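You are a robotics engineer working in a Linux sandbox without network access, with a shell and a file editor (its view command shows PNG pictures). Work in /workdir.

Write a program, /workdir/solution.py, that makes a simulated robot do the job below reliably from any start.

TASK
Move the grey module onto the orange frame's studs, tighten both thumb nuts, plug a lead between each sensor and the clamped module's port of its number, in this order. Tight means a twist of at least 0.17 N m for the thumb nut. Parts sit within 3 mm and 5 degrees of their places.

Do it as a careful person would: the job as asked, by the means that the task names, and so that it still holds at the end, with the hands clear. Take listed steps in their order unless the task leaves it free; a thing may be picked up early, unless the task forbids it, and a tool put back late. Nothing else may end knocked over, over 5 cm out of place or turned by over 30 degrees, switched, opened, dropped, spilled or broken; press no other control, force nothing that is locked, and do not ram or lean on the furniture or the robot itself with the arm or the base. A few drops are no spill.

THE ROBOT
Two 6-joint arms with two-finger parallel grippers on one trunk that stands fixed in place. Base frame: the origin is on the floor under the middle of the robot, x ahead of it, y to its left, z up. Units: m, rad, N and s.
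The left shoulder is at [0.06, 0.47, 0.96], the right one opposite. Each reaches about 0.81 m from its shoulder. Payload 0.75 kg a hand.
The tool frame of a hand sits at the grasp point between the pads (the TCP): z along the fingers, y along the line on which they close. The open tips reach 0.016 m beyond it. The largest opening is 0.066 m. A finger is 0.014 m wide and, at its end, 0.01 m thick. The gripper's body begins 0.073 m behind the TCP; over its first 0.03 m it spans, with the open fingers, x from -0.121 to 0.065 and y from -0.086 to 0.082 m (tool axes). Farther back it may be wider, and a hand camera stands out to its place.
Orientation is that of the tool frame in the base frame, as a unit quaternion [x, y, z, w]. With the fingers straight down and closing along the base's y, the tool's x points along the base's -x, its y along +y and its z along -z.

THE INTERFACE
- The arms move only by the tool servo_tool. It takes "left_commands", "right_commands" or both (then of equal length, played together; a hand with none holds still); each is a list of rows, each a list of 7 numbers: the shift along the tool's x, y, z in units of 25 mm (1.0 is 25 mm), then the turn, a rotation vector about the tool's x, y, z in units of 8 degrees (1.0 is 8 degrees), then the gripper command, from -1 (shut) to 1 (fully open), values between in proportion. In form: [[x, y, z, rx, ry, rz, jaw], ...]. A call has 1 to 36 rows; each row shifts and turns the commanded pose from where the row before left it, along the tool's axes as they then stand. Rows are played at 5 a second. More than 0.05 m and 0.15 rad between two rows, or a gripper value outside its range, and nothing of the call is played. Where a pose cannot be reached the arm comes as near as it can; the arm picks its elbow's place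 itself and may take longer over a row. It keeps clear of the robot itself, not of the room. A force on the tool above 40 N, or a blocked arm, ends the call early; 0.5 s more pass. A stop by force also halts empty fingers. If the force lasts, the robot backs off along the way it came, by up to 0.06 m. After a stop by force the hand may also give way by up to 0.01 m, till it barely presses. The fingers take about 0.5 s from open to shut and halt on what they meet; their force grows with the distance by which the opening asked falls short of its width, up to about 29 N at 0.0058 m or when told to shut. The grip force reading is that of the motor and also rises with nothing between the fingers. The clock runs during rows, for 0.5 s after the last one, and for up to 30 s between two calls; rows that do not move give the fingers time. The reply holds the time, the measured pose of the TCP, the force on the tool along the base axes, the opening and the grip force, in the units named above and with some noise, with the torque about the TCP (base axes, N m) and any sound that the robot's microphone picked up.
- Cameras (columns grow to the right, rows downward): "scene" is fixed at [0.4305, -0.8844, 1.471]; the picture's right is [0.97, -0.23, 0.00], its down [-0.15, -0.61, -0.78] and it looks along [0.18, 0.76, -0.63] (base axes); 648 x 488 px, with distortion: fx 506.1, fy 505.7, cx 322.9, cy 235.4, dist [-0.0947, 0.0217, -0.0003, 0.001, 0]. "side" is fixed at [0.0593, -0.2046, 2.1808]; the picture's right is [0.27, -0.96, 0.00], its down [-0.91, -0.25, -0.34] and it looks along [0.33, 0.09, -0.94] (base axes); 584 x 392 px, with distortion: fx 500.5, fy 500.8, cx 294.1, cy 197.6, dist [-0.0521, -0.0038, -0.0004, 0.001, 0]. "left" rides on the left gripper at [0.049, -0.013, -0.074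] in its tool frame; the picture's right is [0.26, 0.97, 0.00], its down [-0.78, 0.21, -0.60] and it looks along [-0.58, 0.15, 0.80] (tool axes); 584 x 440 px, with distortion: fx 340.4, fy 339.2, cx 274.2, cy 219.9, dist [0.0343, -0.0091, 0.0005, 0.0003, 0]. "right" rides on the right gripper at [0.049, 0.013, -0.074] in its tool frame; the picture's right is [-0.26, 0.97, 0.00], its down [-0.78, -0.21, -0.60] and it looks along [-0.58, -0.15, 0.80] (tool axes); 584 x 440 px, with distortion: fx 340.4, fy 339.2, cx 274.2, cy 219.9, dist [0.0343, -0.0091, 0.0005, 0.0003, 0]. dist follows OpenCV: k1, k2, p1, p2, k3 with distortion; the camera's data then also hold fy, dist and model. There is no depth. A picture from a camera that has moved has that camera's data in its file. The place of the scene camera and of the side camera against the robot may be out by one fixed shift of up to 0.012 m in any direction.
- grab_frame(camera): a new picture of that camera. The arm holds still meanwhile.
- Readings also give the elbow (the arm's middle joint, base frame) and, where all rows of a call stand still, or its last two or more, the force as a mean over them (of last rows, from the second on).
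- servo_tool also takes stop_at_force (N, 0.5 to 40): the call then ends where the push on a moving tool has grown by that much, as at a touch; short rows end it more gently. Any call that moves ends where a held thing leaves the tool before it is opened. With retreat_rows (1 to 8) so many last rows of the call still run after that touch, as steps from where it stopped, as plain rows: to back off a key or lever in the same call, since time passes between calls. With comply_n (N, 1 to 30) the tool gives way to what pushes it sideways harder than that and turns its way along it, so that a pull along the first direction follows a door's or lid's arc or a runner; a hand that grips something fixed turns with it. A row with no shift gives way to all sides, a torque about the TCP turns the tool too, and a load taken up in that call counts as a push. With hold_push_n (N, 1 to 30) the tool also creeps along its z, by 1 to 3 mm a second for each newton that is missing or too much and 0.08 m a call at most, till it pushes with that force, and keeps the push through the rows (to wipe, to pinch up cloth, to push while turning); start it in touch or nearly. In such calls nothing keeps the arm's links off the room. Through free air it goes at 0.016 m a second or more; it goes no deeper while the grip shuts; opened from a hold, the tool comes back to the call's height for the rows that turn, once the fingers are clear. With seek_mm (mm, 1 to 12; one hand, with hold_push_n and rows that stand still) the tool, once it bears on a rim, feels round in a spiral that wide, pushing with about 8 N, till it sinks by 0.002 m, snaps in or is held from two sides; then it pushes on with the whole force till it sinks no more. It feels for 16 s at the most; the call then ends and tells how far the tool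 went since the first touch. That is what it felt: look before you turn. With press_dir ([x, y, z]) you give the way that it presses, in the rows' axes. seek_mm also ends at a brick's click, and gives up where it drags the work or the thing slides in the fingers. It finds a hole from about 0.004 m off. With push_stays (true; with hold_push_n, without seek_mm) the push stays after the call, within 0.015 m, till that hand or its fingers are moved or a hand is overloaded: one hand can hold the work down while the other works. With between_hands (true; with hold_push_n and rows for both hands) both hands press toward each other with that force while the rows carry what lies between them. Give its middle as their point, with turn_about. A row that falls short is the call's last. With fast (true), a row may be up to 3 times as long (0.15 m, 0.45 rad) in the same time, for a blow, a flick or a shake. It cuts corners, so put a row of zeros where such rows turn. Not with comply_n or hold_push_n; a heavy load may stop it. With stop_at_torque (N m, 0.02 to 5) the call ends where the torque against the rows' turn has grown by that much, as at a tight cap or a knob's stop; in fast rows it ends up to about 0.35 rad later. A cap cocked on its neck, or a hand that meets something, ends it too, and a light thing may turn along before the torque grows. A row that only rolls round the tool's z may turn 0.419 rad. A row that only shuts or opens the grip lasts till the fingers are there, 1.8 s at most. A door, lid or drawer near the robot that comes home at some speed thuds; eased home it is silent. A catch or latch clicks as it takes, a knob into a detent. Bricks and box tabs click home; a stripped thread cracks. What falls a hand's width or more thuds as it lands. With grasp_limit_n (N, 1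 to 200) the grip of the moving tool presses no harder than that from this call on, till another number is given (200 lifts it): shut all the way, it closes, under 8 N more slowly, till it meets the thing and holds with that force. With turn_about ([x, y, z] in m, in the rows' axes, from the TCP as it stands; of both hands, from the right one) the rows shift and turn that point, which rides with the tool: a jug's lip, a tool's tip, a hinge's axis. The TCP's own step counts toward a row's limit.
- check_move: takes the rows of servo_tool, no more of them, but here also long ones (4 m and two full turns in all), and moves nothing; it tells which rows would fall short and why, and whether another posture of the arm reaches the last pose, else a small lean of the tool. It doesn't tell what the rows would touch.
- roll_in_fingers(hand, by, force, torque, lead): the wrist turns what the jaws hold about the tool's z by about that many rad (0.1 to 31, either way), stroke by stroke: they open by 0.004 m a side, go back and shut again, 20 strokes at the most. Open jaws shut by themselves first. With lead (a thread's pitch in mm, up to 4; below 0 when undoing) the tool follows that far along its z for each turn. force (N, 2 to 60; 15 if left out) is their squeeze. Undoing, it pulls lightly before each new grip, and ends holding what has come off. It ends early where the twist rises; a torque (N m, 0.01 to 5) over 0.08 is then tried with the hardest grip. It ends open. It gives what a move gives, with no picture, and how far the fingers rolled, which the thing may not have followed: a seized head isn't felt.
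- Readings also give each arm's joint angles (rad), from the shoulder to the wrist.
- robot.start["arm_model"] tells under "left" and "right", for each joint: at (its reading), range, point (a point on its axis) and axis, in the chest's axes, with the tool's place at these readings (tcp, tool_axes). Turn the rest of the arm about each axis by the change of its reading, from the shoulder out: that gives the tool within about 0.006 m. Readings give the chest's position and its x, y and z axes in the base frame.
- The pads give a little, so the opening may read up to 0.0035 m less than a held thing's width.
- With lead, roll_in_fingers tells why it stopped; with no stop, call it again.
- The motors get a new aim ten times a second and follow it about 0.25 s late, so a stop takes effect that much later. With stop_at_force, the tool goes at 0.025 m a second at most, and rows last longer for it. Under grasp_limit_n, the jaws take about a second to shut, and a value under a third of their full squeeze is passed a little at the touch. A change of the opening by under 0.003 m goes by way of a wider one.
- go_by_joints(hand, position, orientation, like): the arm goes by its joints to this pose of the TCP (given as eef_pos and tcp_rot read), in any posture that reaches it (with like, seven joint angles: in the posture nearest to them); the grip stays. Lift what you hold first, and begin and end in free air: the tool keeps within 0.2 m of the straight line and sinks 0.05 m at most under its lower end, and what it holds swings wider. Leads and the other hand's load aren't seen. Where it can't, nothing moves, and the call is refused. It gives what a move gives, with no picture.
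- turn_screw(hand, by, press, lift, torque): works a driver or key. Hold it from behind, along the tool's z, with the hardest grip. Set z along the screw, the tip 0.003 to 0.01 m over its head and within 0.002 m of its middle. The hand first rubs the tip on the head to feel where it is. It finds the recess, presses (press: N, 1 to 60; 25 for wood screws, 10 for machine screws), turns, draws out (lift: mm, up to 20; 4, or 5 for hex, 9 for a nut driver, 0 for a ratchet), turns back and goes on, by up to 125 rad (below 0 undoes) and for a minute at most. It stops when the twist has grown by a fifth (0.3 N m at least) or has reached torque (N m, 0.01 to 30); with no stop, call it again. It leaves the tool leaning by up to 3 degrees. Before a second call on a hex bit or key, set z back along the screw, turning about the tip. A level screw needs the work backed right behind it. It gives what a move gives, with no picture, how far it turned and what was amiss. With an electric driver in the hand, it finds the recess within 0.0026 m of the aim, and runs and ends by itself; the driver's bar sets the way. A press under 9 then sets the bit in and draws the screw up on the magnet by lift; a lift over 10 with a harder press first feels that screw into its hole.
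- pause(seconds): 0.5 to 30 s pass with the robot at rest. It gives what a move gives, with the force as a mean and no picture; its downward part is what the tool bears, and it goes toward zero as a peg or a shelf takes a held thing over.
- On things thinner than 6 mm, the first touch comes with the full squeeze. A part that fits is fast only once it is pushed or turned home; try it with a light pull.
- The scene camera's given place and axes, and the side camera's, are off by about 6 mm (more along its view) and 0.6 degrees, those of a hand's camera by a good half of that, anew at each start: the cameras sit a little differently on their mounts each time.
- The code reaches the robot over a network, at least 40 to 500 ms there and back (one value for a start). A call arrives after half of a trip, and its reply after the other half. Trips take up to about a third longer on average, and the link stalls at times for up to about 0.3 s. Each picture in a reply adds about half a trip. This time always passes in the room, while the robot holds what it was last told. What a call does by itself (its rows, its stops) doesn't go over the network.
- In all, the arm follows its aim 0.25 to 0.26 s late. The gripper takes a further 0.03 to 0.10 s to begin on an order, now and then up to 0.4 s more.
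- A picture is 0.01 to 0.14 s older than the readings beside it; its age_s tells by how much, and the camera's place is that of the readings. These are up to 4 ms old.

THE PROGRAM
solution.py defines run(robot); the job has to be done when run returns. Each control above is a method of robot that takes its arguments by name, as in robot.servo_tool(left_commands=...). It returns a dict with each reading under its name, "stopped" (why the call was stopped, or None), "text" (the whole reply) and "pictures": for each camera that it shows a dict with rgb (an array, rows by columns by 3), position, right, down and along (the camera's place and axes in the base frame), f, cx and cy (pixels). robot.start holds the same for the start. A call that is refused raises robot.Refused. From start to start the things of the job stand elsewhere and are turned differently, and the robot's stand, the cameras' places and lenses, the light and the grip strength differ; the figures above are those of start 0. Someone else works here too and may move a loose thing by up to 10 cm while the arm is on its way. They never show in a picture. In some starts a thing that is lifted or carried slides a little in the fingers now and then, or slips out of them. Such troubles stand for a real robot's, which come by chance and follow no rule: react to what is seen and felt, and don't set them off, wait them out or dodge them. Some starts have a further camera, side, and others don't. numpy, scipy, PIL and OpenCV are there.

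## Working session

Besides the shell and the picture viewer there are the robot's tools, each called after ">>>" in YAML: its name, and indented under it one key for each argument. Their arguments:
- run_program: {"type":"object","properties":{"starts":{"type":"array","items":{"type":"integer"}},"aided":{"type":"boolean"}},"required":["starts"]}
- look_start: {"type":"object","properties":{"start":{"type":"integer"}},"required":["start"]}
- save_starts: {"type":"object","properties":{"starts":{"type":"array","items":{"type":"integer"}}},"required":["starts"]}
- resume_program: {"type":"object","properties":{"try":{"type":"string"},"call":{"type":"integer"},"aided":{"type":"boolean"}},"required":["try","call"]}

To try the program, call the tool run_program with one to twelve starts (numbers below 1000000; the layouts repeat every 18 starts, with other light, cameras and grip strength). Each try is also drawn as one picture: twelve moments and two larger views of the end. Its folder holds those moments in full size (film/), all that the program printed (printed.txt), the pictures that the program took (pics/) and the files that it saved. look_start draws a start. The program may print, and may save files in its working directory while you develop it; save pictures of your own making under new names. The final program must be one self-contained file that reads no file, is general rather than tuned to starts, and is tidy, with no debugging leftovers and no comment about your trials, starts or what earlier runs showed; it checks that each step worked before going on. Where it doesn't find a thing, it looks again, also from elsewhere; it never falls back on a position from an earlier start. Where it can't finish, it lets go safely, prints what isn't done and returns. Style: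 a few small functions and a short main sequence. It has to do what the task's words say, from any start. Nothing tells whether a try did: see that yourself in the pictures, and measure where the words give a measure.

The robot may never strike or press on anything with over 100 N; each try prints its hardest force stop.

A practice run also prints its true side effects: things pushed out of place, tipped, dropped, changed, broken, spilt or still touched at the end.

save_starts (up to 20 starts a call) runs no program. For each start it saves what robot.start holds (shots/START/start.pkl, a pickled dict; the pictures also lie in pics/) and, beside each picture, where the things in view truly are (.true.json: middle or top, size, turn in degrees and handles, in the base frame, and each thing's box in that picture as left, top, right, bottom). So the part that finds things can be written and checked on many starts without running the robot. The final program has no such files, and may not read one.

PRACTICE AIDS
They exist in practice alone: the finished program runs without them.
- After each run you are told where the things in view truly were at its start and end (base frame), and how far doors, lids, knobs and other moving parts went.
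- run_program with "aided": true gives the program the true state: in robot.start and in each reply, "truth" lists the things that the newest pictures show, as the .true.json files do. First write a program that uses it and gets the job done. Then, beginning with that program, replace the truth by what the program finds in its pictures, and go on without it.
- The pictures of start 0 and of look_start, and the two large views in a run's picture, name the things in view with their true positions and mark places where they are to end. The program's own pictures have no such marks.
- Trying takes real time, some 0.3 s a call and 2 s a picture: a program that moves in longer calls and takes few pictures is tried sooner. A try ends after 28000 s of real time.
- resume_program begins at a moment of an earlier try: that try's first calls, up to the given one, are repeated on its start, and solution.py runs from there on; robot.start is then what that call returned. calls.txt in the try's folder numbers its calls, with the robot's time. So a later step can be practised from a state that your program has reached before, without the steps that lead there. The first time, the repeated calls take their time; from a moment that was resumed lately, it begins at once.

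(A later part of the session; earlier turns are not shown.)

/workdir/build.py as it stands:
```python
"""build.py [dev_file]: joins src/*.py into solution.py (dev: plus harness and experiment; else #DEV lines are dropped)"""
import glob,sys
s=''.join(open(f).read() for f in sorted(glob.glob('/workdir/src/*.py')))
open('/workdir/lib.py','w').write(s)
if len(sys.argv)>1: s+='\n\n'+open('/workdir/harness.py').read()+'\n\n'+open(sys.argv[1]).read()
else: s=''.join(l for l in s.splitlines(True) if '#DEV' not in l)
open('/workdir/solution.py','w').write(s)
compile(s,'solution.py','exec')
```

```bash
cd /workdir; cat src/30_see.py src/40_parts.py
```

```text
# ---------------------------------------------------------------- pictures, and fitting a part's edges to them

LIGHT, WARM, ANY = range(3)


class View:
    """A picture, the pose of its camera (T) and the mask of pixels that the fingers leave free."""

    def __init__(self, picture):
        self.rgb = picture['rgb']
        self.height, self.width = self.rgb.shape[:2]
        self.focal = np.array([picture['f'], picture.get('fy', picture['f'])])
        self.centre = np.array([picture['cx'], picture['cy']])
        self.dist = np.array(picture.get('dist', np.zeros(5)), float)
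        R = np.array([picture['right'], picture['down'], picture['along']]).T
        self.T = pose(Rotation.from_matrix(R).as_matrix(), picture['position'])
        self.free = np.ones((self.height, self.width), np.uint8)
        colour = self.rgb.astype(np.float32)
        grey = colour.mean(2)
        self.white = max(np.percentile(grey, 90), 40)
        self.channels = np.dstack([grey, .7 * (colour[..., 0] - colour[..., 2])]) / self.white

    def pixels(self, P):
        """Pixels of points given in the camera's axes."""
        x, y = np.moveaxis(np.clip(P[..., :2] / np.maximum(P[..., 2:], 1e-3), -2, 2), -1, 0)
        r = np.minimum(x * x + y * y, 1.5)
        k1, k2, p1, p2 = self.dist[:4]
        d = 1 + k1 * r + k2 * r * r
        return np.stack([x * d + 2 * p1 * x * y + p2 * (r + 2 * x * x),
                         y * d + p1 * (r + 2 * y * y) + 2 * p2 * x * y], -1) * self.focal + self.centre

    def project(self, points):
        return self.pixels(apply(inv(self.T), points))

    def rays(self, pixels):
        K = np.array([[self.focal[0], 0, self.centre[0]], [0, self.focal[1], self.centre[1]], [0, 0, 1]])
        m = cv2.undistortPoints(np.asarray(pixels, float).reshape(-1, 1, 2), K, self.dist).reshape(-1, 2)
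        return np.c_[m, np.ones(len(m))] @ self.T[:3, :3].T

    def sample(self, image, points):
        """The image's values at a grid of points, and where they are seen."""
        u = self.project(points).astype(np.float32)
        return (cv2.remap(image, u[..., 0], u[..., 1], cv2.INTER_LINEAR),
                cv2.remap(self.free, u[..., 0], u[..., 1], cv2.INTER_NEAREST) > 0)

    def cover(self, points, margin=4):
        """Masks the hull of these points (camera axes)."""
        hull = cv2.convexHull(np.int32(np.clip(self.pixels(points), -2000, 2000)))
        cv2.fillConvexPoly(self.free, hull, 0)
        cv2.polylines(self.free, [hull], True, 0, 2 * margin)


def edge_points(points, along, outward, channel, sign):
    """Rows of point, tangent, outward way, channel, and sign of inside less outside (0: either)."""
    n = len(points)
    return np.c_[points, np.broadcast_to(along, (n, 3)), np.broadcast_to(outward, (n, 3)),
                 np.full(n, channel), np.full(n, sign)]


def segment(a, b, outward, channel, sign, n):
    a, b = np.asarray(a, float), np.asarray(b, float)
    return edge_points(a + np.outer((np.arange(n) + .5) / n * .9 + .05, b - a), unit(b - a), outward, channel, sign)


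def circle(centre, radius, channel, sign, n=16):
    outward = about(2, np.arange(n) * 2 * np.pi / n)[..., 0]
    return edge_points(centre + radius * outward, np.cross(Z, outward), outward, channel, sign)


def arc(z, radius, eye, near, channel, sign, n=16, centre=(0, 0)):
    """The near or the far half of a circle round the z axis."""
    E = circle(np.array([*centre, z]), radius, channel, sign, n)
    facing = ((eye - E[:, :3]) * E[:, 6:9]).sum(1) / norm(eye - E[:, :3], axis=1)
    return E[facing > .1 if near else facing < -.1]


def rectangle(centre, hx, hy, channel, sign, nx=4, ny=4):
    c = np.asarray(centre, float)
    return np.vstack([segment(c + s * a - b, c + s * a + b, s * unit(a), channel, sign, n)
                      for a, b, n in ((hx * X, hy * Y, ny), (hy * Y, hx * X, nx)) for s in (1, -1)])


def outline(low, high, eye, channel, sign, counts, bevel=0., foot=True):
    """The silhouette of a box with rounded edges."""
    box, E = np.array([low, high], float), [np.zeros((0, 11))]
    for a, sb, sc in itertools.product(range(3), (-1, 1), (-1, 1)):
        b, c = (a + 1) % 3, (a + 2) % 3
        p, corner, outward = box[0].copy(), np.zeros(3), np.zeros(3)
        p[b], p[c], corner[b], corner[c] = box[int(sb > 0), b], box[int(sc > 0), c], sb, sc
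        facing = (eye - p) * corner
        if facing[b] * facing[c] < 0 and (foot or a == 2 or p[2] > low[2]):
            outward[b], outward[c] = sb * abs(facing[c]), sc * abs(facing[b])
            p += (unit(outward) - corner) * bevel
            E.append(segment(p, p + np.eye(3)[a] * (box[1, a] - box[0, a]), unit(outward), channel, sign, counts[a]))
    return np.vstack(E)


def flanks(r0, r1, z0, z1, eye, channel, sign, n=4, centre=(0, 0)):
    """The two sides of a cylinder or cone along z."""
    c = np.array([*centre, 0.])
    half = np.arccos(min(1, r0 / max(norm((eye - c)[:2]), 1e-6)))
    return np.vstack([segment(c + o * r0 + z0 * Z, c + o * r1 + z1 * Z, o, channel, sign, n)
                      for o in about(2, heading(eye - c) + np.array([half, -half]))[..., 0]])


def unhidden(E, eye, boxes, inset=1.5 * MM):
    """The edge points that no box hides from the eye."""
    length = norm(eye - E[:, :3], axis=1)
    way = (eye - E[:, :3]) / length[:, None] + 1e-9
    seen = np.ones(len(E), bool)
    for low, high in boxes:
        a, b = (np.add(low, inset) - E[:, :3]) / way, (np.subtract(high, inset) - E[:, :3]) / way
        enter, leave = np.minimum(a, b).max(1), np.maximum(a, b).min(1)
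        seen &= ~((enter < leave) & (leave > 0) & (enter < length))
    return E[seen]


def match_edges(view, C, E, reach):
    """For the model points in view (C: model to camera): point, normal, pixels to the nearest edge, its weight."""
    P = apply(C, E[:, :3])
    u = view.pixels(P)
    seen = (P[:, 2] > .02) & (u > 3).all(1) & (u < [view.width - 4, view.height - 4]).all(1)
    seen[seen] = view.free[u[seen, 1].astype(int), u[seen, 0].astype(int)] > 0
    E, P, u = E[seen], P[seen], u[seen]
    if not len(E):
        return P, u, np.zeros(0), np.zeros(0)
    along, outward = (view.pixels(P + E[:, k:k + 3] @ C[:3, :3].T * MM) - u for k in (3, 6))
    along /= norm(along, axis=1, keepdims=True) + 1e-9
    normal = np.c_[-along[:, 1], along[:, 0]]
    normal *= np.sign((outward * normal).sum(1) + 1e-12)[:, None]
    steps = np.arange(-np.ceil(reach) - 2, np.ceil(reach) + 3)
    lines = [(u[:, None] + steps[:, None] * normal[:, None] + s * along[:, None]).astype(np.float32)
             for s in (0, -1.2, 1.2)]
    profile = np.mean([cv2.remap(view.channels, g[..., 0], g[..., 1], cv2.INTER_LINEAR,
                                 borderMode=cv2.BORDER_REPLICATE) for g in lines], 0)
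    free = cv2.remap(view.free, lines[0][..., 0], lines[0][..., 1], cv2.INTER_NEAREST)[:, 1:-1] > 0
    fall, channel, sign = profile[:, :-2] - profile[:, 2:], E[:, 9:10], E[:, 10:]
    single = np.where(channel == LIGHT, fall[..., 0], fall[..., 1])
    g = np.where(channel == ANY, norm(fall, axis=2), np.where(sign == 0, np.abs(single), single * sign)) * free
    peaks = (g[:, 1:-1] >= g[:, :-2]) & (g[:, 1:-1] > g[:, 2:])
    score = np.sqrt(np.maximum(g[:, 1:-1], 0)) * peaks * np.exp(-.5 * (steps[2:-2] / (.8 * reach)) ** 2)
    k, each = score.argmax(1) + 1, np.arange(len(E))
    a, b, c = g[each, k - 1], g[each, k], g[each, k + 1]
    offset = steps[k + 1] + np.clip(.5 * (a - c) / np.minimum(a - 2 * b + c, -1e-6), -.6, .6)
    return P, normal, offset, np.clip((b - .025) / .08, 0, 1) * (score.max(1) > 0)


class Fit:
    """Pose T of a model fitted to some views, given a guess with its covariance and the search widths in pixels."""

    def __init__(self, views, model, guess, covariance, reaches=(12, 8, 5, 3, 2, 2), start=None):
        self.T, prior = guess if start is None else start, inv(covariance)
        for reach in reaches:
            J, offset, weight = (np.concatenate(part) for part in zip(*(self.measure(v, model, reach) for v in views)))
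            step, scale = np.zeros(6), max(reach / 3, .6)
            for _ in range(4):
                w = weight / (1 + ((offset - J @ step) / scale) ** 2) ** 2 / (2 * scale) ** 2
                self.information = (J.T * w) @ J
                step = np.linalg.solve(self.information + prior, (J.T * w) @ offset - prior @ gap(self.T, guess))
            self.T = nudged(self.T, step)
        self.support = (weight * (np.abs(offset - J @ step) < reach / 2)).sum()
        self.share = self.support / max(len(offset), 1)

    def measure(self, view, model, reach):
        C = inv(view.T) @ self.T
        P, normal, offset, weight = match_edges(view, C, model(inv(C)[:3, 3]), reach)
        g = normal * view.focal
        g = np.c_[g, -(g * P[:, :2]).sum(1) / P[:, 2]] / P[:, 2:]
        R = view.T[:3, :3]
        return np.c_[g @ R.T, np.cross(P - C[:3, 3], g) @ R.T], offset, weight


# ---------------------------------------------------------------- the parts' shapes

# Frame: origin on the middle of its plate, x from the sensors toward the studs.
PLATE, FEET, PLATE_HEIGHT = np.array([.1, .15]), np.array([.09, .175]), .042
SENSORS = np.array([[-.0562, y, .036] for y in (.114, .038, -.038, -.114)])
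SENSOR_LABELS = SENSORS * [0, 1, 0] + [-.0853, 0, 0]
STUDS = np.array([[.051, .108, .012], [.051, -.108, .012]])
FRAME_BLOCKS = [((x - .0137, y - .0137, 0), (x + .0137, y + .0137, z)) for x, y, z in SENSORS]
FRAME_BLOCKS += [((.0717, -.0597, 0), (.0827, .0597, .0117))]
# Module: origin under the middle of its flange; the ports in the order of their numbers.
FLANGE, BODY = np.array([.0258, .122, .003]), ((-.0274, -.0657, .003), (.0274, .0657, .045))
PORTS = np.array([[.0077, y, .046] for y in (.048, .016, -.016, -.048)])
HOLES = np.array([[.0109, .108, .003], [.0109, -.108, .003]])
SEAT, STUD_HEIGHT = flat(STUDS[0, 0] - HOLES[0, 0], 0, .0013), .0143
# Nut: origin under its neck. Plug: origin on its tip, z toward the lead.
NUT_RADIUS, NECK_RADIUS, NUT_NECK, NUT_HEIGHT = .0122, .008, .0075, .02
TIP, RING, PLUG, PLUG_RADIUS, CABLE, CABLE_RADIUS = .01, .023, .054, .007, .27, .0025


def frame_edges(eye, fine=True):
    E = [outline((*-PLATE, -.0117), (*PLATE, 0), eye, WARM, 1, (25, 36, 2), .0015),
         outline(*FRAME_BLOCKS[-1], eye, WARM, -1, (2, 14, 2))]
    for block, socket, label in zip(FRAME_BLOCKS, SENSORS, SENSOR_LABELS):
        E += [outline(*block, eye, LIGHT, -1, (4, 4, 4), .001), rectangle(label, .0111, .0152, WARM, -1)]
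        E += [circle(socket, .0088, LIGHT, 1)] * fine
    return unhidden(np.vstack(E), eye, FRAME_BLOCKS)


def module_edges(eye):
    rim = rectangle((0, 0, FLANGE[2]), *FLANGE[:2], ANY, 0, 8, 40)
    E = [outline(*BODY, eye, ANY, 0, (5, 16, 5), .003, foot=False), rim[np.abs(rim[:, 1]) > .075],
         rectangle((-.01535, 0, BODY[1][2]), .00815, .0622, LIGHT, 1, 3, 16)]
    E += [circle(port, .0085, ANY, 0) for port in PORTS] + [circle(port, .0043, LIGHT, -1, 10) for port in PORTS]
    E += [circle(hole, .00335, LIGHT, -1, 10) for hole in HOLES]
    return unhidden(np.vstack(E), eye, [BODY])


def nut_edges(eye):
    foot = np.vstack([flanks(NECK_RADIUS, NECK_RADIUS, 0, NUT_NECK, eye, LIGHT, -1, 5),
                      arc(0, NECK_RADIUS, eye, True, LIGHT, -1)])
    way = eye - foot[:, :3]
    under = foot[:, :2] + way[:, :2] * ((NUT_NECK - foot[:, 2]) / np.maximum(way[:, 2], 1e-6))[:, None]
    return np.vstack([circle(NUT_HEIGHT * Z, NUT_RADIUS - .3 * MM, ANY, 0, 36), foot[norm(under, axis=1) > .013],
                      flanks(NUT_RADIUS, NUT_RADIUS, NUT_NECK, NUT_HEIGHT, eye, ANY, 0, 6),
                      arc(NUT_NECK, NUT_RADIUS - .2 * MM, eye, True, ANY, 0, 24)])


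def plug_edges(eye):
    def seam(z, radius, channel, sign, near=True, n=16):
        E = arc(z, radius, eye, near, channel, sign, n)
        E[:, 6:9] = Z
        return E

    from_tip = eye[2] < TIP
    E = np.vstack([flanks(.004, .004, .001, TIP - .001, eye, ANY, 0, 4), seam(.0003, .0035, ANY, 0, not from_tip, 12),
                   flanks(.0075, .0075, TIP, RING, eye, ANY, 0, 6), seam(TIP, .0074, LIGHT, -1), seam(RING, .0074, LIGHT, 1),
                   flanks(.007, .007, RING + .001, .044, eye, ANY, 0, 9), flanks(.007, .005, .0441, .046, eye, ANY, 0, 1),
                   flanks(.004, .003, .047, PLUG, eye, ANY, 0, 3), seam(PLUG, .0027, WARM, -1, n=12),
                   flanks(.0025, .0025, PLUG + .001, PLUG + .006, eye, WARM, 1, 3)])
    return unhidden(E, eye, [((-.0062, -.0062, TIP), (.0062, .0062, .045))], .0011)


def finger_edges(width):
    x, z, E = .0027, .0163, []
    for s in (1, -1):
        y = s * width / 2
        E += [segment((x - .0049, y, z), (x + .0049, y, z), Z, LIGHT, -1, 5),
              segment((x - .0049, y, z), (x - .0255, y + s * .0057, -.041), -X, LIGHT, -1, 20),
              segment((x + .0049, y + s * .0025, z), (x + .0145, y + s * .0224, -.031), X + s * Y + Z, LIGHT, -1, 24)[:16]]
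    return np.vstack(E)


def finger_hulls(width):
    """Corner points (tool axes) of solids that hide as much of a hand's picture as the fingers do."""
    wedge = np.array([[-2.2, 0, 16.3], [7.6, 0, 16.3], [7.6, 2.5, 16.3], [-23, 5, -41], [19, 5, -41], [19, 27, -41],
                      [-23, 27, -41], [-40, 8, -70], [-40, 45, -70]])
    root = np.array([[x, y, z] for x in (-24, 21) for y in (8, 50) for z in (-30, -62)])
    return [(hull * MM + [0, width / 2, 0]) * [1, s, 1] for hull in (wedge, root) for s in (1, -1)]


# ---------------------------------------------------------------- the room


class Room:
    """What is known of the things on the table, as boxes to keep clear of."""

    def __init__(self):
        self.frame, self.boxes, self.depth, self.bays = None, {}, .62, {}

    @property
    def table(self):
        return .88 if self.frame is None else self.frame[2, 3] - PLATE_HEIGHT

    def put(self, name, T, low, high):
        self.boxes[name] = (inv(T), np.add(high, low) / 2, np.subtract(high, low) / 2)

    def clear(self, kind):
        self.boxes = {name: box for name, box in self.boxes.items() if name[0] != kind}

    def set_frame(self, T):
        self.frame = T
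        self.put('plate', T, (*-PLATE, -PLATE_HEIGHT), (*PLATE, 0))
        self.put('feet', T, (*-FEET, -PLATE_HEIGHT), (*FEET, .004 - PLATE_HEIGHT))
        for k, block in enumerate(FRAME_BLOCKS):
            self.put(('block', k), T, *block)

    def open_up(self, p):
        """Notes that a loose part lies here, so the table is free that far."""
        self.bays[round(p[1], 1)] = max(self.bays.get(round(p[1], 1), 0), p[0] + .03)

    def distance(self, points, skip=None):
        """Beyond `depth` stand things that lean back from the work; they count as a sloping wall."""
        height, depth = points[..., 2] - self.table, self.depth
        for y, x in self.bays.items():
            depth = np.maximum(depth, x - np.maximum(np.abs(points[..., 1] - y) - .12, 0))
        least = np.minimum(height, depth + .45 * height - points[..., 0])
        for T, centre, half in (box for name, box in self.boxes.items() if name[0] != skip):
            out = np.abs(apply(T, points) - centre) - half
            least = np.minimum(least, norm(np.maximum(out, 0), axis=-1) + np.minimum(out.max(-1), 0))
        return least
```

```bash
cd /workdir; cat src/50_sight.py src/55_find.py src/60_job.py src/61_fit_in.py src/90_main.py
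```

```text
# ---------------------------------------------------------------- looking, and measuring the arms against the frame


def mounting(side):
    """Pose of a hand's camera in its tool, as built."""
    R = np.array([[.2555 * side, .9668, 0], [-.776, .205 * side, -.5965], [-.5767, .1524 * side, .8026]]).T
    return pose(Rotation.from_matrix(R).as_matrix(), (.0485, -.013 * side, -.074))


def look(arm):
    """A new picture from an arm's camera, placed by the true pose of the hand."""
    view = View(arm.robot.grab_frame(camera=arm.hand)['pictures'][arm.hand])
    view.arm, view.reading, view.rounding, view.gape = arm, arm.reading, arm.rounding, arm.width
    view.T = arm.pose @ arm.lens
    for hull in finger_hulls(arm.width):
        view.cover(apply(inv(arm.lens), hull))
    return view


def measure_lens(arm, views):
    """Finds how the camera sits on the hand from where it sees the fingers."""
    steps, built = [], mounting(arm.side)
    for view in views:
        bare = View.__new__(View)
        bare.__dict__.update(view.__dict__, T=np.eye(4), free=np.ones_like(view.free))
        fit = Fit([bare], lambda eye: finger_edges(view.gape), inv(built), spread(.004, .005), (25, 16, 10, 6, 4, 3, 2, 2))
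        steps.append((fit.support, gap(inv(fit.T), built)))
    best = max(support for support, _ in steps)
    return nudged(built, np.median([step for support, step in steps if support > .9 * best], 0))


def best_pose(arm, poses, costs=0., margin=.015, opening=None, alone=False):
    """Index of the pose that is reached best, or None; clear of things, joints off their limits, little travel."""
    qs = np.array([arm.joints_for(T) for T in poses]).reshape(-1, 6)
    cost = costs + 4 * np.maximum(.3 - arm.slack(qs), 0) + .05 * np.abs(qs - arm.joints).sum(1)
    for k in np.argsort(cost):
        if arm.slack(qs[k]) > 0 and arm.clearance(qs[k], opening, alone)[0] > margin:
            return k
    return None


def eyeing(arm, R, target, distance):
    """The tool's pose with axes R from which its camera sees a target just beyond the fingertips."""
    return pose(R, target - R @ (mounting(arm.side)[:3, 3] + unit([-.36, .1 * arm.side, .93]) * distance))


def face(arm, target, distance, turn=0., tilt=25 * DEG, roll=0.):
    """Points a hand's camera at a target, as near to the given way (turn: off the line from the shoulder) as it can."""
    changes = np.array(list(itertools.product((0, -20, 20, -40, 40), (0, 12, -12, 25, 40), (0, -40, 40, 90, -90), (0, 20, 40))))
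    poses = []
    for more_turn, more_tilt, more_roll, farther in changes:
        R = leaning(heading(target - arm.shoulder) + turn + more_turn * DEG, tilt + more_tilt * DEG, roll + more_roll * DEG)
        poses.append(eyeing(arm, R, target, distance * (1 + farther / 100)))
    k = best_pose(arm, poses, np.abs(changes) @ [.01, .015, .005, .02], margin=.035)
    if k is None:
        raise Trouble('the %s camera cannot be brought to bear' % arm.hand)
    arm.move(poses[k])
    return look(arm)


def overhead(view, z, centre, half, step):
    """Grid of points on a level plane; rows run along x, columns along y."""
    xs, ys = (np.arange(c - h, c + h, step) for c, h in zip(centre, np.broadcast_to(half, 2)))
    return np.stack(np.broadcast_arrays(xs[:, None], ys, z), -1)


def matches(features, seen, grid, pattern, radius, yaws, count, apart=None):
    """Best (score, pose) of a pattern, a function of a part's own x and y, on a map of features.

    Where the map has several layers, the one that fits worst counts."""
    step = grid[1, 0, 0] - grid[0, 0, 0]
    x, y = np.mgrid[-int(radius / step):int(radius / step) + 1, -int(radius / step):int(radius / step) + 1] * step
    maps = np.atleast_3d(features * (seen if features.ndim == 2 else seen[..., None])).astype(np.float32)
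    scores = []
    for yaw in yaws:
        kernel = np.atleast_3d(pattern(x * np.cos(yaw) + y * np.sin(yaw), y * np.cos(yaw) - x * np.sin(yaw)))
        kernel = (kernel / np.abs(kernel).sum((0, 1))).astype(np.float32)
        scores.append(np.min([cv2.filter2D(maps[..., k], -1, kernel[..., k], borderType=cv2.BORDER_CONSTANT)
                              for k in range(maps.shape[2])], 0))
    scores, found, near = np.array(scores), [], max(2, int((apart or radius / 3) / step))
    for _ in range(count):
        a, i, j = np.unravel_index(scores.argmax(), scores.shape)
        found.append((scores[a, i, j], flat(*grid[i, j], yaws[a])))
        scores[np.abs(wrap(yaws - yaws[a])) < 1, max(i - near, 0):i + near + 1, max(j - near, 0):j + near + 1] = -9
    return found


def inside(x, y, hx, hy):
    return (np.abs(x) < hx) & (np.abs(y) < hy)


def orange(view):
    r, g, b = np.moveaxis(view.rgb.astype(np.float32), 2, 0)
    return ((r > 1.45 * b + 12) & (r > 1.15 * g) & (r > .4 * view.white)).astype(np.float32)


def frame_pattern(x, y):
    plate = 2. * inside(x, y, *PLATE) - inside(x, y, *(PLATE + .04))
    return plate - 3. * sum(inside(x + .066, y - sensor[1], .03, .016) for sensor in SENSORS)


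def fit_frame(view, guess, covariance, rough=(18, 12, 8, 5)):
    start = Fit([view], lambda eye: frame_edges(eye, False), guess, covariance, rough).T if rough else None
    return Fit([view], frame_edges, guess, covariance, (4, 3, 2, 2), start)


def anchored(view):
    """Corrects the pose of a view's camera by what it shows of the frame."""
    frame = view.arm.room.frame
    fit = fit_frame(view, frame, carried(spread(1.2 * MM, .3 * DEG), view.T, frame[:3, 3]), (5,))
    say('anchor', mmdeg(gap(fit.T, frame)), int(fit.support))  #DEV
    if fit.support > 50:
        view.T = frame @ inv(fit.T) @ view.T
    return view


def find_frame(view, centre=(.5, 0, .78), half=.4):
    """The frame's fit in a view whose camera may be some degrees out."""
    grid = overhead(view, centre[2], centre[:2], half, .005)
    colour, seen = view.sample(2 * orange(view) - 1, grid)
    found = matches(colour, seen, grid, frame_pattern, .24, np.arange(0, 360, 6) * DEG, 4)
    fit = max((fit_frame(view, T, spread(.03, .07)) for _, T in found), key=lambda f: f.support)
    return fit if fit.support > 110 and fit.share > .6 else None


class Calibration:
    """Joint offsets and camera mounts of both arms, and the frame's pose, from all sightings of the frame."""

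    PRIOR = np.r_[np.tile(np.r_[[1.2 * DEG] * 3, [2.5 * DEG] * 3, [.6 * MM] * 3, [.15 * DEG] * 3], 2), 1, 1, 1, 1]

    def __init__(self, arms, room):
        self.arms, self.room, self.sightings, self.state = arms, room, [], np.zeros(28)
        self.lenses = [arm.lens for arm in arms]

    def predict(self, state, k, reading, rounding):
        own = state[12 * k:12 * k + 12]
        hand = shifted(self.arms[k].tool_at(reading + own[:6]), rounding)
        return hand @ nudged(self.lenses[k], own[6:]), flat(*state[24:])

    def add(self, view, fit):
        if not self.sightings:
            self.state[24:] = *fit.T[:3, 3], heading(fit.T[:3, 0])
        noise = inv(fit.information + 1e3 * np.eye(6)) + carried(spread(.35 * MM, .07 * DEG), view.T, fit.T[:3, 3])
        self.sightings = self.sightings[-39:] + [(self.arms.index(view.arm), view.reading, view.rounding,
                                                  inv(view.T) @ fit.T, np.linalg.cholesky(inv(noise)).T)]

    def solve(self):
        for _ in range(3):
            H, b = np.diag(self.PRIOR ** -2.), -np.r_[self.state[:24], np.zeros(4)] / self.PRIOR ** 2
            for k, reading, rounding, C, weight in self.sightings:
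                def miss(state):
                    camera, frame = self.predict(state, k, reading, rounding)
                    return weight @ gap(camera @ C, frame)
                r, J = miss(self.state), np.zeros((6, 28))
                for i in [*range(12 * k, 12 * k + 12), *range(24, 28)]:
                    J[:, i] = (miss(self.state + 1e-5 * np.eye(28)[i]) - r) / 1e-5
                trust = 1 / (1 + r @ r / 20) if len(self.sightings) > 6 else 1
                H, b = H + trust * J.T @ J, b - trust * J.T @ r
            self.state += np.linalg.solve(H, b)
        for k, arm in enumerate(self.arms):
            arm.offsets = self.state[12 * k:12 * k + 6].copy()
            arm.lens = nudged(self.lenses[k], self.state[12 * k + 6:12 * k + 12])
        self.room.set_frame(flat(*self.state[24:]))


# ---------------------------------------------------------------- finding the loose things


def best_fit(views, model, guesses, covariance, reaches=(8, 5, 3, 2)):
    return max((Fit(views, model, T, covariance, reaches) for T in guesses), key=lambda fit: fit.support)


def contrast(view, grid, size):
    """Brightness on a grid against that of the surroundings, and where it is seen."""
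    grey, seen = view.sample(view.channels[..., 0], grid)
    sigma = size / norm(grid[1, 0] - grid[0, 0])
    weight = seen.astype(np.float32)
    around = cv2.GaussianBlur(grey * weight, (0, 0), sigma) / (cv2.GaussianBlur(weight, (0, 0), sigma) + 1e-4)
    return np.clip((grey - around) / (around + .1), -.6, .6), seen


def module_pattern(x, y):
    ports = [np.hypot(x - px, y - py) for px, py, _ in PORTS]
    label = inside(x + .01535, y, .008, .062) * 1.
    body = inside(x, y, *BODY[1][:2]) * .25 - inside(x, y, *np.add(BODY[1][:2], .012)) * .25
    pattern = label - .45 * inside(x + .01535, y, .018, .07) + body + sum(1. * (r < .008) - 3.5 * (r < .0043) for r in ports)
    return pattern + .3 * inside(x, y, *BODY[1][:2])


def find_module(view, z, centre, half):
    """Fit of the module standing at height z near the centre, or None."""
    grid = overhead(view, z + BODY[1][2], centre[:2], np.add(half, .08), .002)
    found = matches(*contrast(view, grid, .03), grid, module_pattern, .085, np.arange(0, 360, 5) * DEG, 6)
    level, loose = spread([.006, .006, .003], [.01, .01, .06]), spread(.008, .1)
    fit = best_fit([view], module_edges, [shifted(T, -BODY[1][2] * Z) for _, T in found], level)
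    guesses = [fit.T, fit.T @ flat(0, 0, 0, np.pi)]
    fit = best_fit([view], module_edges, guesses, level)
    if fit.share < .65:
        top = pose(p=BODY[1][2] * Z)
        guesses = [T @ top @ pose(about(axis, a)) @ inv(top) for T in guesses for axis in (0, 1) for a in (-.12, .12)]
        fit = best_fit([view], module_edges, guesses + [fit.T], loose, (10, 8, 5, 3, 2))
    return fit if fit.support > 90 and fit.share > .52 else None


def yellow(view):
    hue, saturation, value = np.moveaxis(cv2.cvtColor(view.rgb.astype(np.float32), cv2.COLOR_RGB2HSV), 2, 0)
    return ((hue > 31) & (hue < 70) & (saturation > .22) & (value > .35 * view.white)).astype(np.float32)


def nut_pattern(x, y):
    r = np.hypot(x, y)
    return 3. * (r < .0105) - (r > .015) * (r < .023)


def find_nuts(view, z, centre, half):
    """Places of the nuts that stand at height z near the centre."""
    grid = overhead(view, z + NUT_HEIGHT, centre[:2], np.add(half, .025), .0015)
    found = matches(*view.sample(2 * yellow(view) - 1, grid), grid, nut_pattern, .024, np.zeros(1), 5)
    fits = [Fit([view], nut_edges, shifted(T, -NUT_HEIGHT * Z), spread([.004, .004, .002], .01), (5, 4, 3))
            for score, T in found if score > .7]
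    places = []
    for fit in sorted(fits, key=lambda fit: -fit.support):
        if fit.support > 18 and all(norm(fit.T[:3, 3] - p) > .022 for p in places):
            places.append(fit.T[:3, 3])
    return places


def plug_pattern(x, y):
    """A plug seen from the side, from the end of its boot; the layers are brightness and yellowness."""
    body, ring, tip = inside(x - .019, y, .0105, .0055), inside(x - .0375, y, .0055, .0055), inside(x - .049, y, .004, .003)
    beside = inside(x - .019, np.abs(y) - .011, .011, .002) | inside(x - .052, np.abs(y) - .008, .005, .002)
    cable = inside(x + .007, y, .006, .0025)
    return np.dstack([.7 * beside + 1.4 * ring - body - tip, 1. * cable - .2 * inside(x - .011, y, .009, .004)])


def find_plugs(view, plane, half, yaws, covariance, count=10):
    """Fits of the plugs whose axes lie in a plane (z = 0 of that pose) near its origin."""
    grid = overhead(view, 0, (0, 0), half, .0015)
    light, seen = contrast(view, apply(plane, grid), .015)
    features = np.dstack([np.clip(3 * light, -1, 1), view.sample(yellow(view), apply(plane, grid))[0]])
    fits = []
    for score, T in matches(features, seen, grid, plug_pattern, .06, yaws, count, .015):
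        guess = plane @ T @ pose(about(1, -np.pi / 2), PLUG * X)
        pixel = norm(guess[:3, 3] - view.T[:3, 3]) / view.focal[0]
        if score > .1:
            fits.append(Fit([view], plug_edges, guess, covariance, np.maximum(np.array([6, 4, 2.5, 1.5]) * MM / pixel, (6, 4, 3, 3))))
    return [fit for fit in fits if fit.share > .58 and fit.support > 36]


# ---------------------------------------------------------------- the job


class Job:
    """The two arms and all that they have learnt."""

    def __init__(self, robot):
        self.robot, self.room = robot, Room()
        self.left, self.right = self.arms = [Arm(robot, hand, self.room) for hand in SIDE]
        self.left.other, self.right.other = self.right, self.left
        for arm in self.arms:
            arm.lens = mounting(arm.side)
        self.calibration, self.module, self.nuts, self.turned, self.plugs = None, None, [], {}, []


def park(arm):
    T = pose(leaning(0, 0), arm.shoulder + [.24, -.06 * arm.side, .08])
    if np.abs(arm.joints_for(T) - arm.joints).max() > .1:
        arm.move(T)


def first_sight(job):
    """Finds the frame from high up and measures the cameras' mounts on the way."""
    for arm in job.arms:
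        park(arm)
    for target, roll in itertools.product(((.48, 0, .78), (.45, .15, .78), (.45, -.15, .78)), (0, 2.4)):
        views = []
        for arm in job.arms:
            views.append([look(arm), face(arm, np.array(target), .4, roll=roll)])
            park(arm)
            arm.lens = measure_lens(arm, views[-1])
        for arm, (_, view) in zip(job.arms, views):
            view.T = shifted(arm.tool_at(view.reading), view.rounding) @ arm.lens
        found = [(view, fit) for _, view in views if (fit := find_frame(view))]
        if found:
            return found
    raise Trouble('the orange frame is nowhere to be seen')


def survey(job):
    """Learns where the frame is, and how far each joint's reading is off, by looking at it from many sides."""
    found = first_sight(job)
    job.calibration = calibration = Calibration(job.arms, job.room)
    for view, fit in found:
        calibration.add(view, fit)
    calibration.solve()
    job.room.depth = job.room.frame[0, 3] + PLATE[0] + .02
    for arm in job.arms:
        good = 0
        for turn, tilt, roll, distance in ((0, 20, 0, .26), (30, 15, 80, .24), (-30, 55, 140, .24), (35, 60, -140, .22),
                                           (0, 30, -70, .2), (-25, 45, 0, .2), (20, 35, 40, .3), (-20, 25, -30, .3)):
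            view = face(arm, job.room.frame[:3, 3], distance, turn * DEG, tilt * DEG, roll * DEG)
            fit = find_frame(view, job.room.frame[:3, 3], .3)
            if fit:
                calibration.add(view, fit)
                calibration.solve()
                good += 1
            if good == 6:
                break
        if good < 4:
            raise Trouble('the %s camera does not make out the frame' % arm.hand)
        park(arm)


# ---------------------------------------------------------------- putting a held part into its place


def bear_down(arm, goal, point, forces, near=1. * MM):
    """Lowers a point of the tool toward where it is in `goal`, ever harder; gives the height that is left."""
    def height():
        return apply(arm.pose, point)[2] - apply(goal, point)[2]

    for force in forces:
        for _ in range(8):
            before = height()
            arm.press(shifted(goal, max(before - .003, 0) * Z), point, -force * Z)
            if height() < near:
                return height()
            if before - height() < .7 * MM or not force:
                break
    return height()


def feel_in(arm, measure, rim, attempt, tries=14):
    """Tries a held part at the likeliest places till attempt(goal, point) gets it home.

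    measure() gives the tool's pose with the part at home, and the part's foot in the tool's axes."""
    spots = np.stack(np.mgrid[-12:13, -12:13], -1).reshape(-1, 2) * .4 * MM
    belief = np.exp(-.5 * (norm(spots, axis=1) / (1.3 * MM)) ** 2)
    reach = np.exp(-.5 * (norm(spots[:, None] - spots, axis=2) / (1.3 * MM)) ** 2)
    for _ in range(tries):
        home, point = measure()
        goal = shifted(home, [*spots[(reach @ belief).argmax()], 0])
        arm.settle(shifted(goal, (rim + .003) * Z), point, 1.2 * MM, 4)
        done = attempt(goal, point)
        touch = apply(arm.pose, point) - apply(home, point)
        say('peck', (goal - home)[:2, 3] * 1000, 'at', touch * 1000, done)  #DEV
        if done:
            return
        belief *= 1 - .8 * np.exp(-(norm(spots - touch[:2], axis=1) / (1.3 * MM)) ** 4)
        arm.press(arm.pose, point, 0 * Z)
        arm.slide(shifted(arm.pose, (rim + .005 - touch[2]) * Z))
    raise Trouble('the part does not go into its place')


def is_fast(arm, point):
    """Whether a held part stays in its place under a light pull."""
    before = arm.pose
    arm.press(shifted(before, .005 * Z), point, 3 * Z)
    rise = (apply(arm.pose, point) - apply(before, point))[2]
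    say('pull', round(rise * 1000, 1))  #DEV
    return rise < .003


def let_go(arm, opening=WIDEST, rise=.06):
    arm.press(arm.pose, (0, 0, 0), 0 * Z)
    arm.grip(opening)
    arm.slide(shifted(arm.pose, rise * Z))


def put_down(arm, T, opening=WIDEST):
    """Sets a held part down where the tool comes to pose T."""
    arm.move(shifted(T, .03 * Z), .6)
    arm.slide(shifted(T, .004 * Z))
    bear_down(arm, shifted(T, -.003 * Z), np.zeros(3), (0, 1, 3))
    let_go(arm, opening)


# ---------------------------------------------------------------- the main sequence


def free_hands(job):
    """Puts back whatever the hands hold, and takes them out of the work."""
    for arm in job.arms:
        try:
            if arm.held:
                put_down(arm, arm.taken_at, min(arm.width + .02, WIDEST))
            else:
                let_go(arm, np.clip(arm.width + .016, arm.opening, WIDEST), .05)
        except Trouble as trouble:
            print('letting go: %s' % trouble)


def persist(step, job, *arguments, tries=5):
    """Does a step, and begins it anew when it goes wrong."""
    for left in range(tries - 1, -1, -1):
        try:
            return step(job, *arguments)
        except Trouble as trouble:
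            print('%s: %s' % (step.__name__, trouble))
            free_hands(job)
            if not left:
                raise
```

```bash
cd /workdir; cat harness.py e13.py off.py show.py; for s in 3 4 11; do echo == $s; grep -v course runs/029_start$s/say.txt | sed -n '/pick/,$p' | cut -c1-220 | head -0; done
```

```text
import pickle, time, traceback, sys, os
np.set_printoptions(precision=2, suppress=True, linewidth=170)
LOG, TAG, JOB, NCALL = [], [''], [None], [0]
def tag(t): TAG[0] = t
_print, SAY, MOVES = print, open('say.txt', 'w'), []
def say(*a): _print('[%d %.0fs]' % (NCALL[0], JOB[0].t if JOB[0] and hasattr(JOB[0], 't') else 0), *a, flush=True, file=SAY)
def print(*a): say('!!', *a); _print('[%d]' % NCALL[0], *a, flush=True)
_play = Arm.play
def play(self, aims, **options):
    e = dict(hand=self.hand, tag=TAG[0], aim0=self.aim.copy(), before=self.reading, aims=np.array(aims), strain=self.strain.copy(), options=options, held=self.held, offsets=self.offsets)
    MOVES.append(e)
    try:
        r = _play(self, aims, **options); e.update(short=r['short'], torque=r[self.hand + '_wrist_torque']); return r
    finally: e.update(after=self.reading, n=NCALL[0], force=self.force, width=self.width)
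Arm.play = play
def mmdeg(g): return np.round(g * np.r_[[1000] * 3, [57.3] * 3], 1)
_look = look
def look(arm):
    v = _look(arm)
    LOG.append(dict(tag=TAG[0], hand=arm.hand, n=NCALL[0], jpg=cv2.imencode('.png', v.rgb)[1], focal=v.focal, centre=v.centre, dist=v.dist, T=v.T, reading=v.reading,
                    rounding=v.rounding, gape=v.gape, lens=arm.lens, offsets=arm.offsets, pose=arm.pose, frame=arm.room.frame, truth=JOB[0].truth if JOB[0] else None))
    return v
class Spy:
    def __init__(s, robot): s.robot, s.start, s.Refused = robot, robot.start, robot.Refused
    def __getattr__(s, name):
        def call(**k):
            r = getattr(s.robot, name)(**k); NCALL[0] += 1
            if JOB[0]:
                JOB[0].t = r.get('time', getattr(JOB[0], 't', 0))
                if 'truth' in r: JOB[0].truth = r['truth']
            if name != 'grab_frame':
                x = extra(r)
                if x: say(name, {a: b for a, b in k.items() if 'commands' not in a}, '|', x)
            return r
        return call
def extra(r): return ' / '.join(l for l in r['text'].split('\n') if not l.startswith(('time', 'left_', 'right_', 'chest', 'left joints', 'right joints', 'stops so far')))
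def tr(job, name): return [np.round(np.array(t['centre']) * 1000) for t in job.truth or [] if name in t['name']]
def checkpoint(job, name):
    rb = job.robot; job.robot = None
    for a in job.arms: a.robot = None
    pickle.dump((job, NCALL[0]), open('ck_%s.pkl' % name, 'wb')) if False else pickle.dump((flatten(job), NCALL[0]), open('ck_%s.pkl' % name, 'wb'))
    job.robot = rb
    for a in job.arms: a.robot = rb
    print('CHECKPOINT', name, 'call', NCALL[0])
def flatten(job):
    c = job.calibration
    return dict(job={k: v for k, v in job.__dict__.items() if k not in ('robot', 'room', 'left', 'right', 'arms', 'calibration')}, room=job.room.__dict__,
                arms=[{k: v for k, v in a.__dict__.items() if k not in ('robot', 'room', 'other')} for a in job.arms],
                cal={k: v for k, v in c.__dict__.items() if k not in ('arms', 'room')})
def restore(job, path):
    d, NCALL[0] = pickle.load(open(path, 'rb'))
    job.__dict__.update(d['job']); job.room.__dict__.update(d['room'])
    for a, x in zip(job.arms, d['arms']): a.__dict__.update(x); a.note(job.robot.start)
    JOB[0].t = job.robot.start['time']
    job.calibration = Calibration(job.arms, job.room); job.calibration.__dict__.update(d['cal'])
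def run(robot):
    job = JOB[0] = Job(Spy(robot)); job.truth = job.truth0 = robot.start.get('truth'); t0 = time.process_time()
    try: experiment(job)
    except Exception: say(traceback.format_exc()); print(traceback.format_exc()[-500:])
    finally:
        pickle.dump(LOG, open('log.pkl', 'wb')); pickle.dump(MOVES, open('moves.pkl', 'wb')); print('cpu', round(time.process_time() - t0))
def start_no(): return int(os.getcwd().split('start')[-1].split('_')[0])
SURVEYS = {4: '009', 1: '009', 0: '019', 5: '019', 9: '019', 13: '019'}
def begin(job):
    if job.robot.start['time'] > 1: restore(job, '/workdir/runs/%s_start%d/ck_survey.pkl' % (SURVEYS[start_no()], start_no()))
    else: tag('survey'); survey(job); checkpoint(job, 'survey')
def nut_truth(foot): return [(t['centre'][2], t['yaw']) for t in JOB[0].truth or [] if 'nut' in t['name'] and norm(t['centre'] - foot) < .03]
def plug_truth(T):
    P = [t for t in JOB[0].truth or [] if t['name'] == 'lead plug' and norm(t['centre'] - apply(T, .027 * Z)) < .04]
    return [('true', np.round((t['centre'] - apply(T, .027 * Z)) * 1000, 1), t['tilt'], 'est', round(between(T[:3, 2], Z) / DEG)) for t in P]
def film(job, n=1, cam='scene'):
    r = job.robot.grab_frame(camera=cam); say('film', [(t['centre'], t['tilt']) for t in job.truth or [] if t['name'] == 'lead plug' and t['centre'][2] > .76])
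_find_hanging = find_hanging
def find_hanging(arm, near, half):
    try: return _find_hanging(arm, near, half)
    except Trouble as e:
        job = JOB[0]; print('USING TRUTH', TAG[0], e); film(job)
        t = min((t for t in job.truth if t['name'] == 'lead plug'), key=lambda t: norm(t['centre'] - near))
        return pose(p=t['centre'] + job.shift - .027 * Z)
def experiment(job):
    begin(job); tag('module'); persist(mount_module, job)
    job.shift = apply(job.room.frame @ SEAT, .023 * Z) - tr(job, 'module')[0] / 1000; say('shift', job.shift * 1000)
    for n, k in enumerate((0, 2)):
        fit_lead(job, apply(job.room.frame @ SEAT, PORTS[n]), apply(job.room.frame, SENSORS[k]))
import pickle, os, glob
os.system('python3 /workdir/build.py --lib') if False else None
exec(''.join(open(f).read() for f in sorted(glob.glob('/workdir/src/*.py'))))
from tools import sheet, lab
np.set_printoptions(precision=2, suppress=True, linewidth=170)
def mmdeg(g): return np.round(g * np.r_[[1000] * 3, [57.3] * 3], 1)
def say(*a): print(*a)
def tag(t): pass
def views(run, tag=None):
    V = []
    for e in pickle.load(open('/workdir/runs/%s/log.pkl' % run, 'rb')):
        if tag and not e['tag'].startswith(tag): continue
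        T = e['T']
        v = View(dict(rgb=cv2.imdecode(e['jpg'], 1), f=e['focal'][0], fy=e['focal'][1], cx=e['centre'][0], cy=e['centre'][1], dist=e['dist'], right=T[:3, 0], down=T[:3, 1], along=T[:3, 2], position=T[:3, 3]))
        v.e = e; v.gape = e['gape']
        for hull in finger_hulls(e['gape']): v.cover(apply(inv(e['lens']), hull))
        V.append(v)
    return V
def draw(v, fits=(), s=1, text='', mask=False, gamma=1):
    im = v.rgb[..., ::-1].copy()
    if gamma != 1: im = (255 * (im / 255.) ** gamma).astype(np.uint8)
    if mask: im[v.free == 0] = im[v.free == 0] // 2 + np.uint8([0, 0, 70])
    im = cv2.resize(im, None, fx=s, fy=s, interpolation=cv2.INTER_CUBIC)
    for model, T in fits:
        C = inv(v.T) @ T; P, n, o, w = match_edges(v, C, model(inv(C)[:3, 3]), 2)
        for p, oo, ww in zip(v.pixels(P), o, w):
            cv2.circle(im, tuple(np.int32(((p + .5) * s - .5) * 8)), 9, (0, 255, 0) if abs(oo) < 1 and ww > .3 else (255, 0, 255), -1, cv2.LINE_AA, 3)
    cv2.putText(im, str(text), (5, 20), 0, .6, (0, 255, 255), 2)
    return im
def crop(v, im, point, half, s=1):
    u = v.project(np.array(point)) * s; return cv2.getRectSubPix(im, (int(2 * half * s),) * 2, (float(u[0]), float(u[1])))
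import sys; from off import *
def show(run,tags=None,cols=3,s=1,pick=None,gamma=.8):
    V=[v for v in views(run) if not tags or v.e['tag'] in tags]
    if pick: V=[V[k] for k in pick if -len(V)<=k<len(V)]
    sheet([draw(v,text='%s %s %d'%(v.e['tag'],v.e['hand'],v.e['n']),gamma=gamma) for v in V],cols,'v/a.png',s); return V
def films(run,pick=None,cols=3,box=(0,0,648,488),s=1,out='v/b.png'):
    P=sorted(glob.glob('runs/%s/pics/*scene.png'%run))
    if pick: P=[P[k] for k in pick if -len(P)<=k<len(P)]
    ims=[]
    for p in P:
        im=cv2.imread(p)[box[1]:box[3],box[0]:box[2]].copy(); cv2.putText(im,p.split('/')[-1][:4],(5,20),0,.6,(0,255,255),2); ims.append(im)
    sheet(ims,cols,out,s)
== 3
== 4
== 11
```

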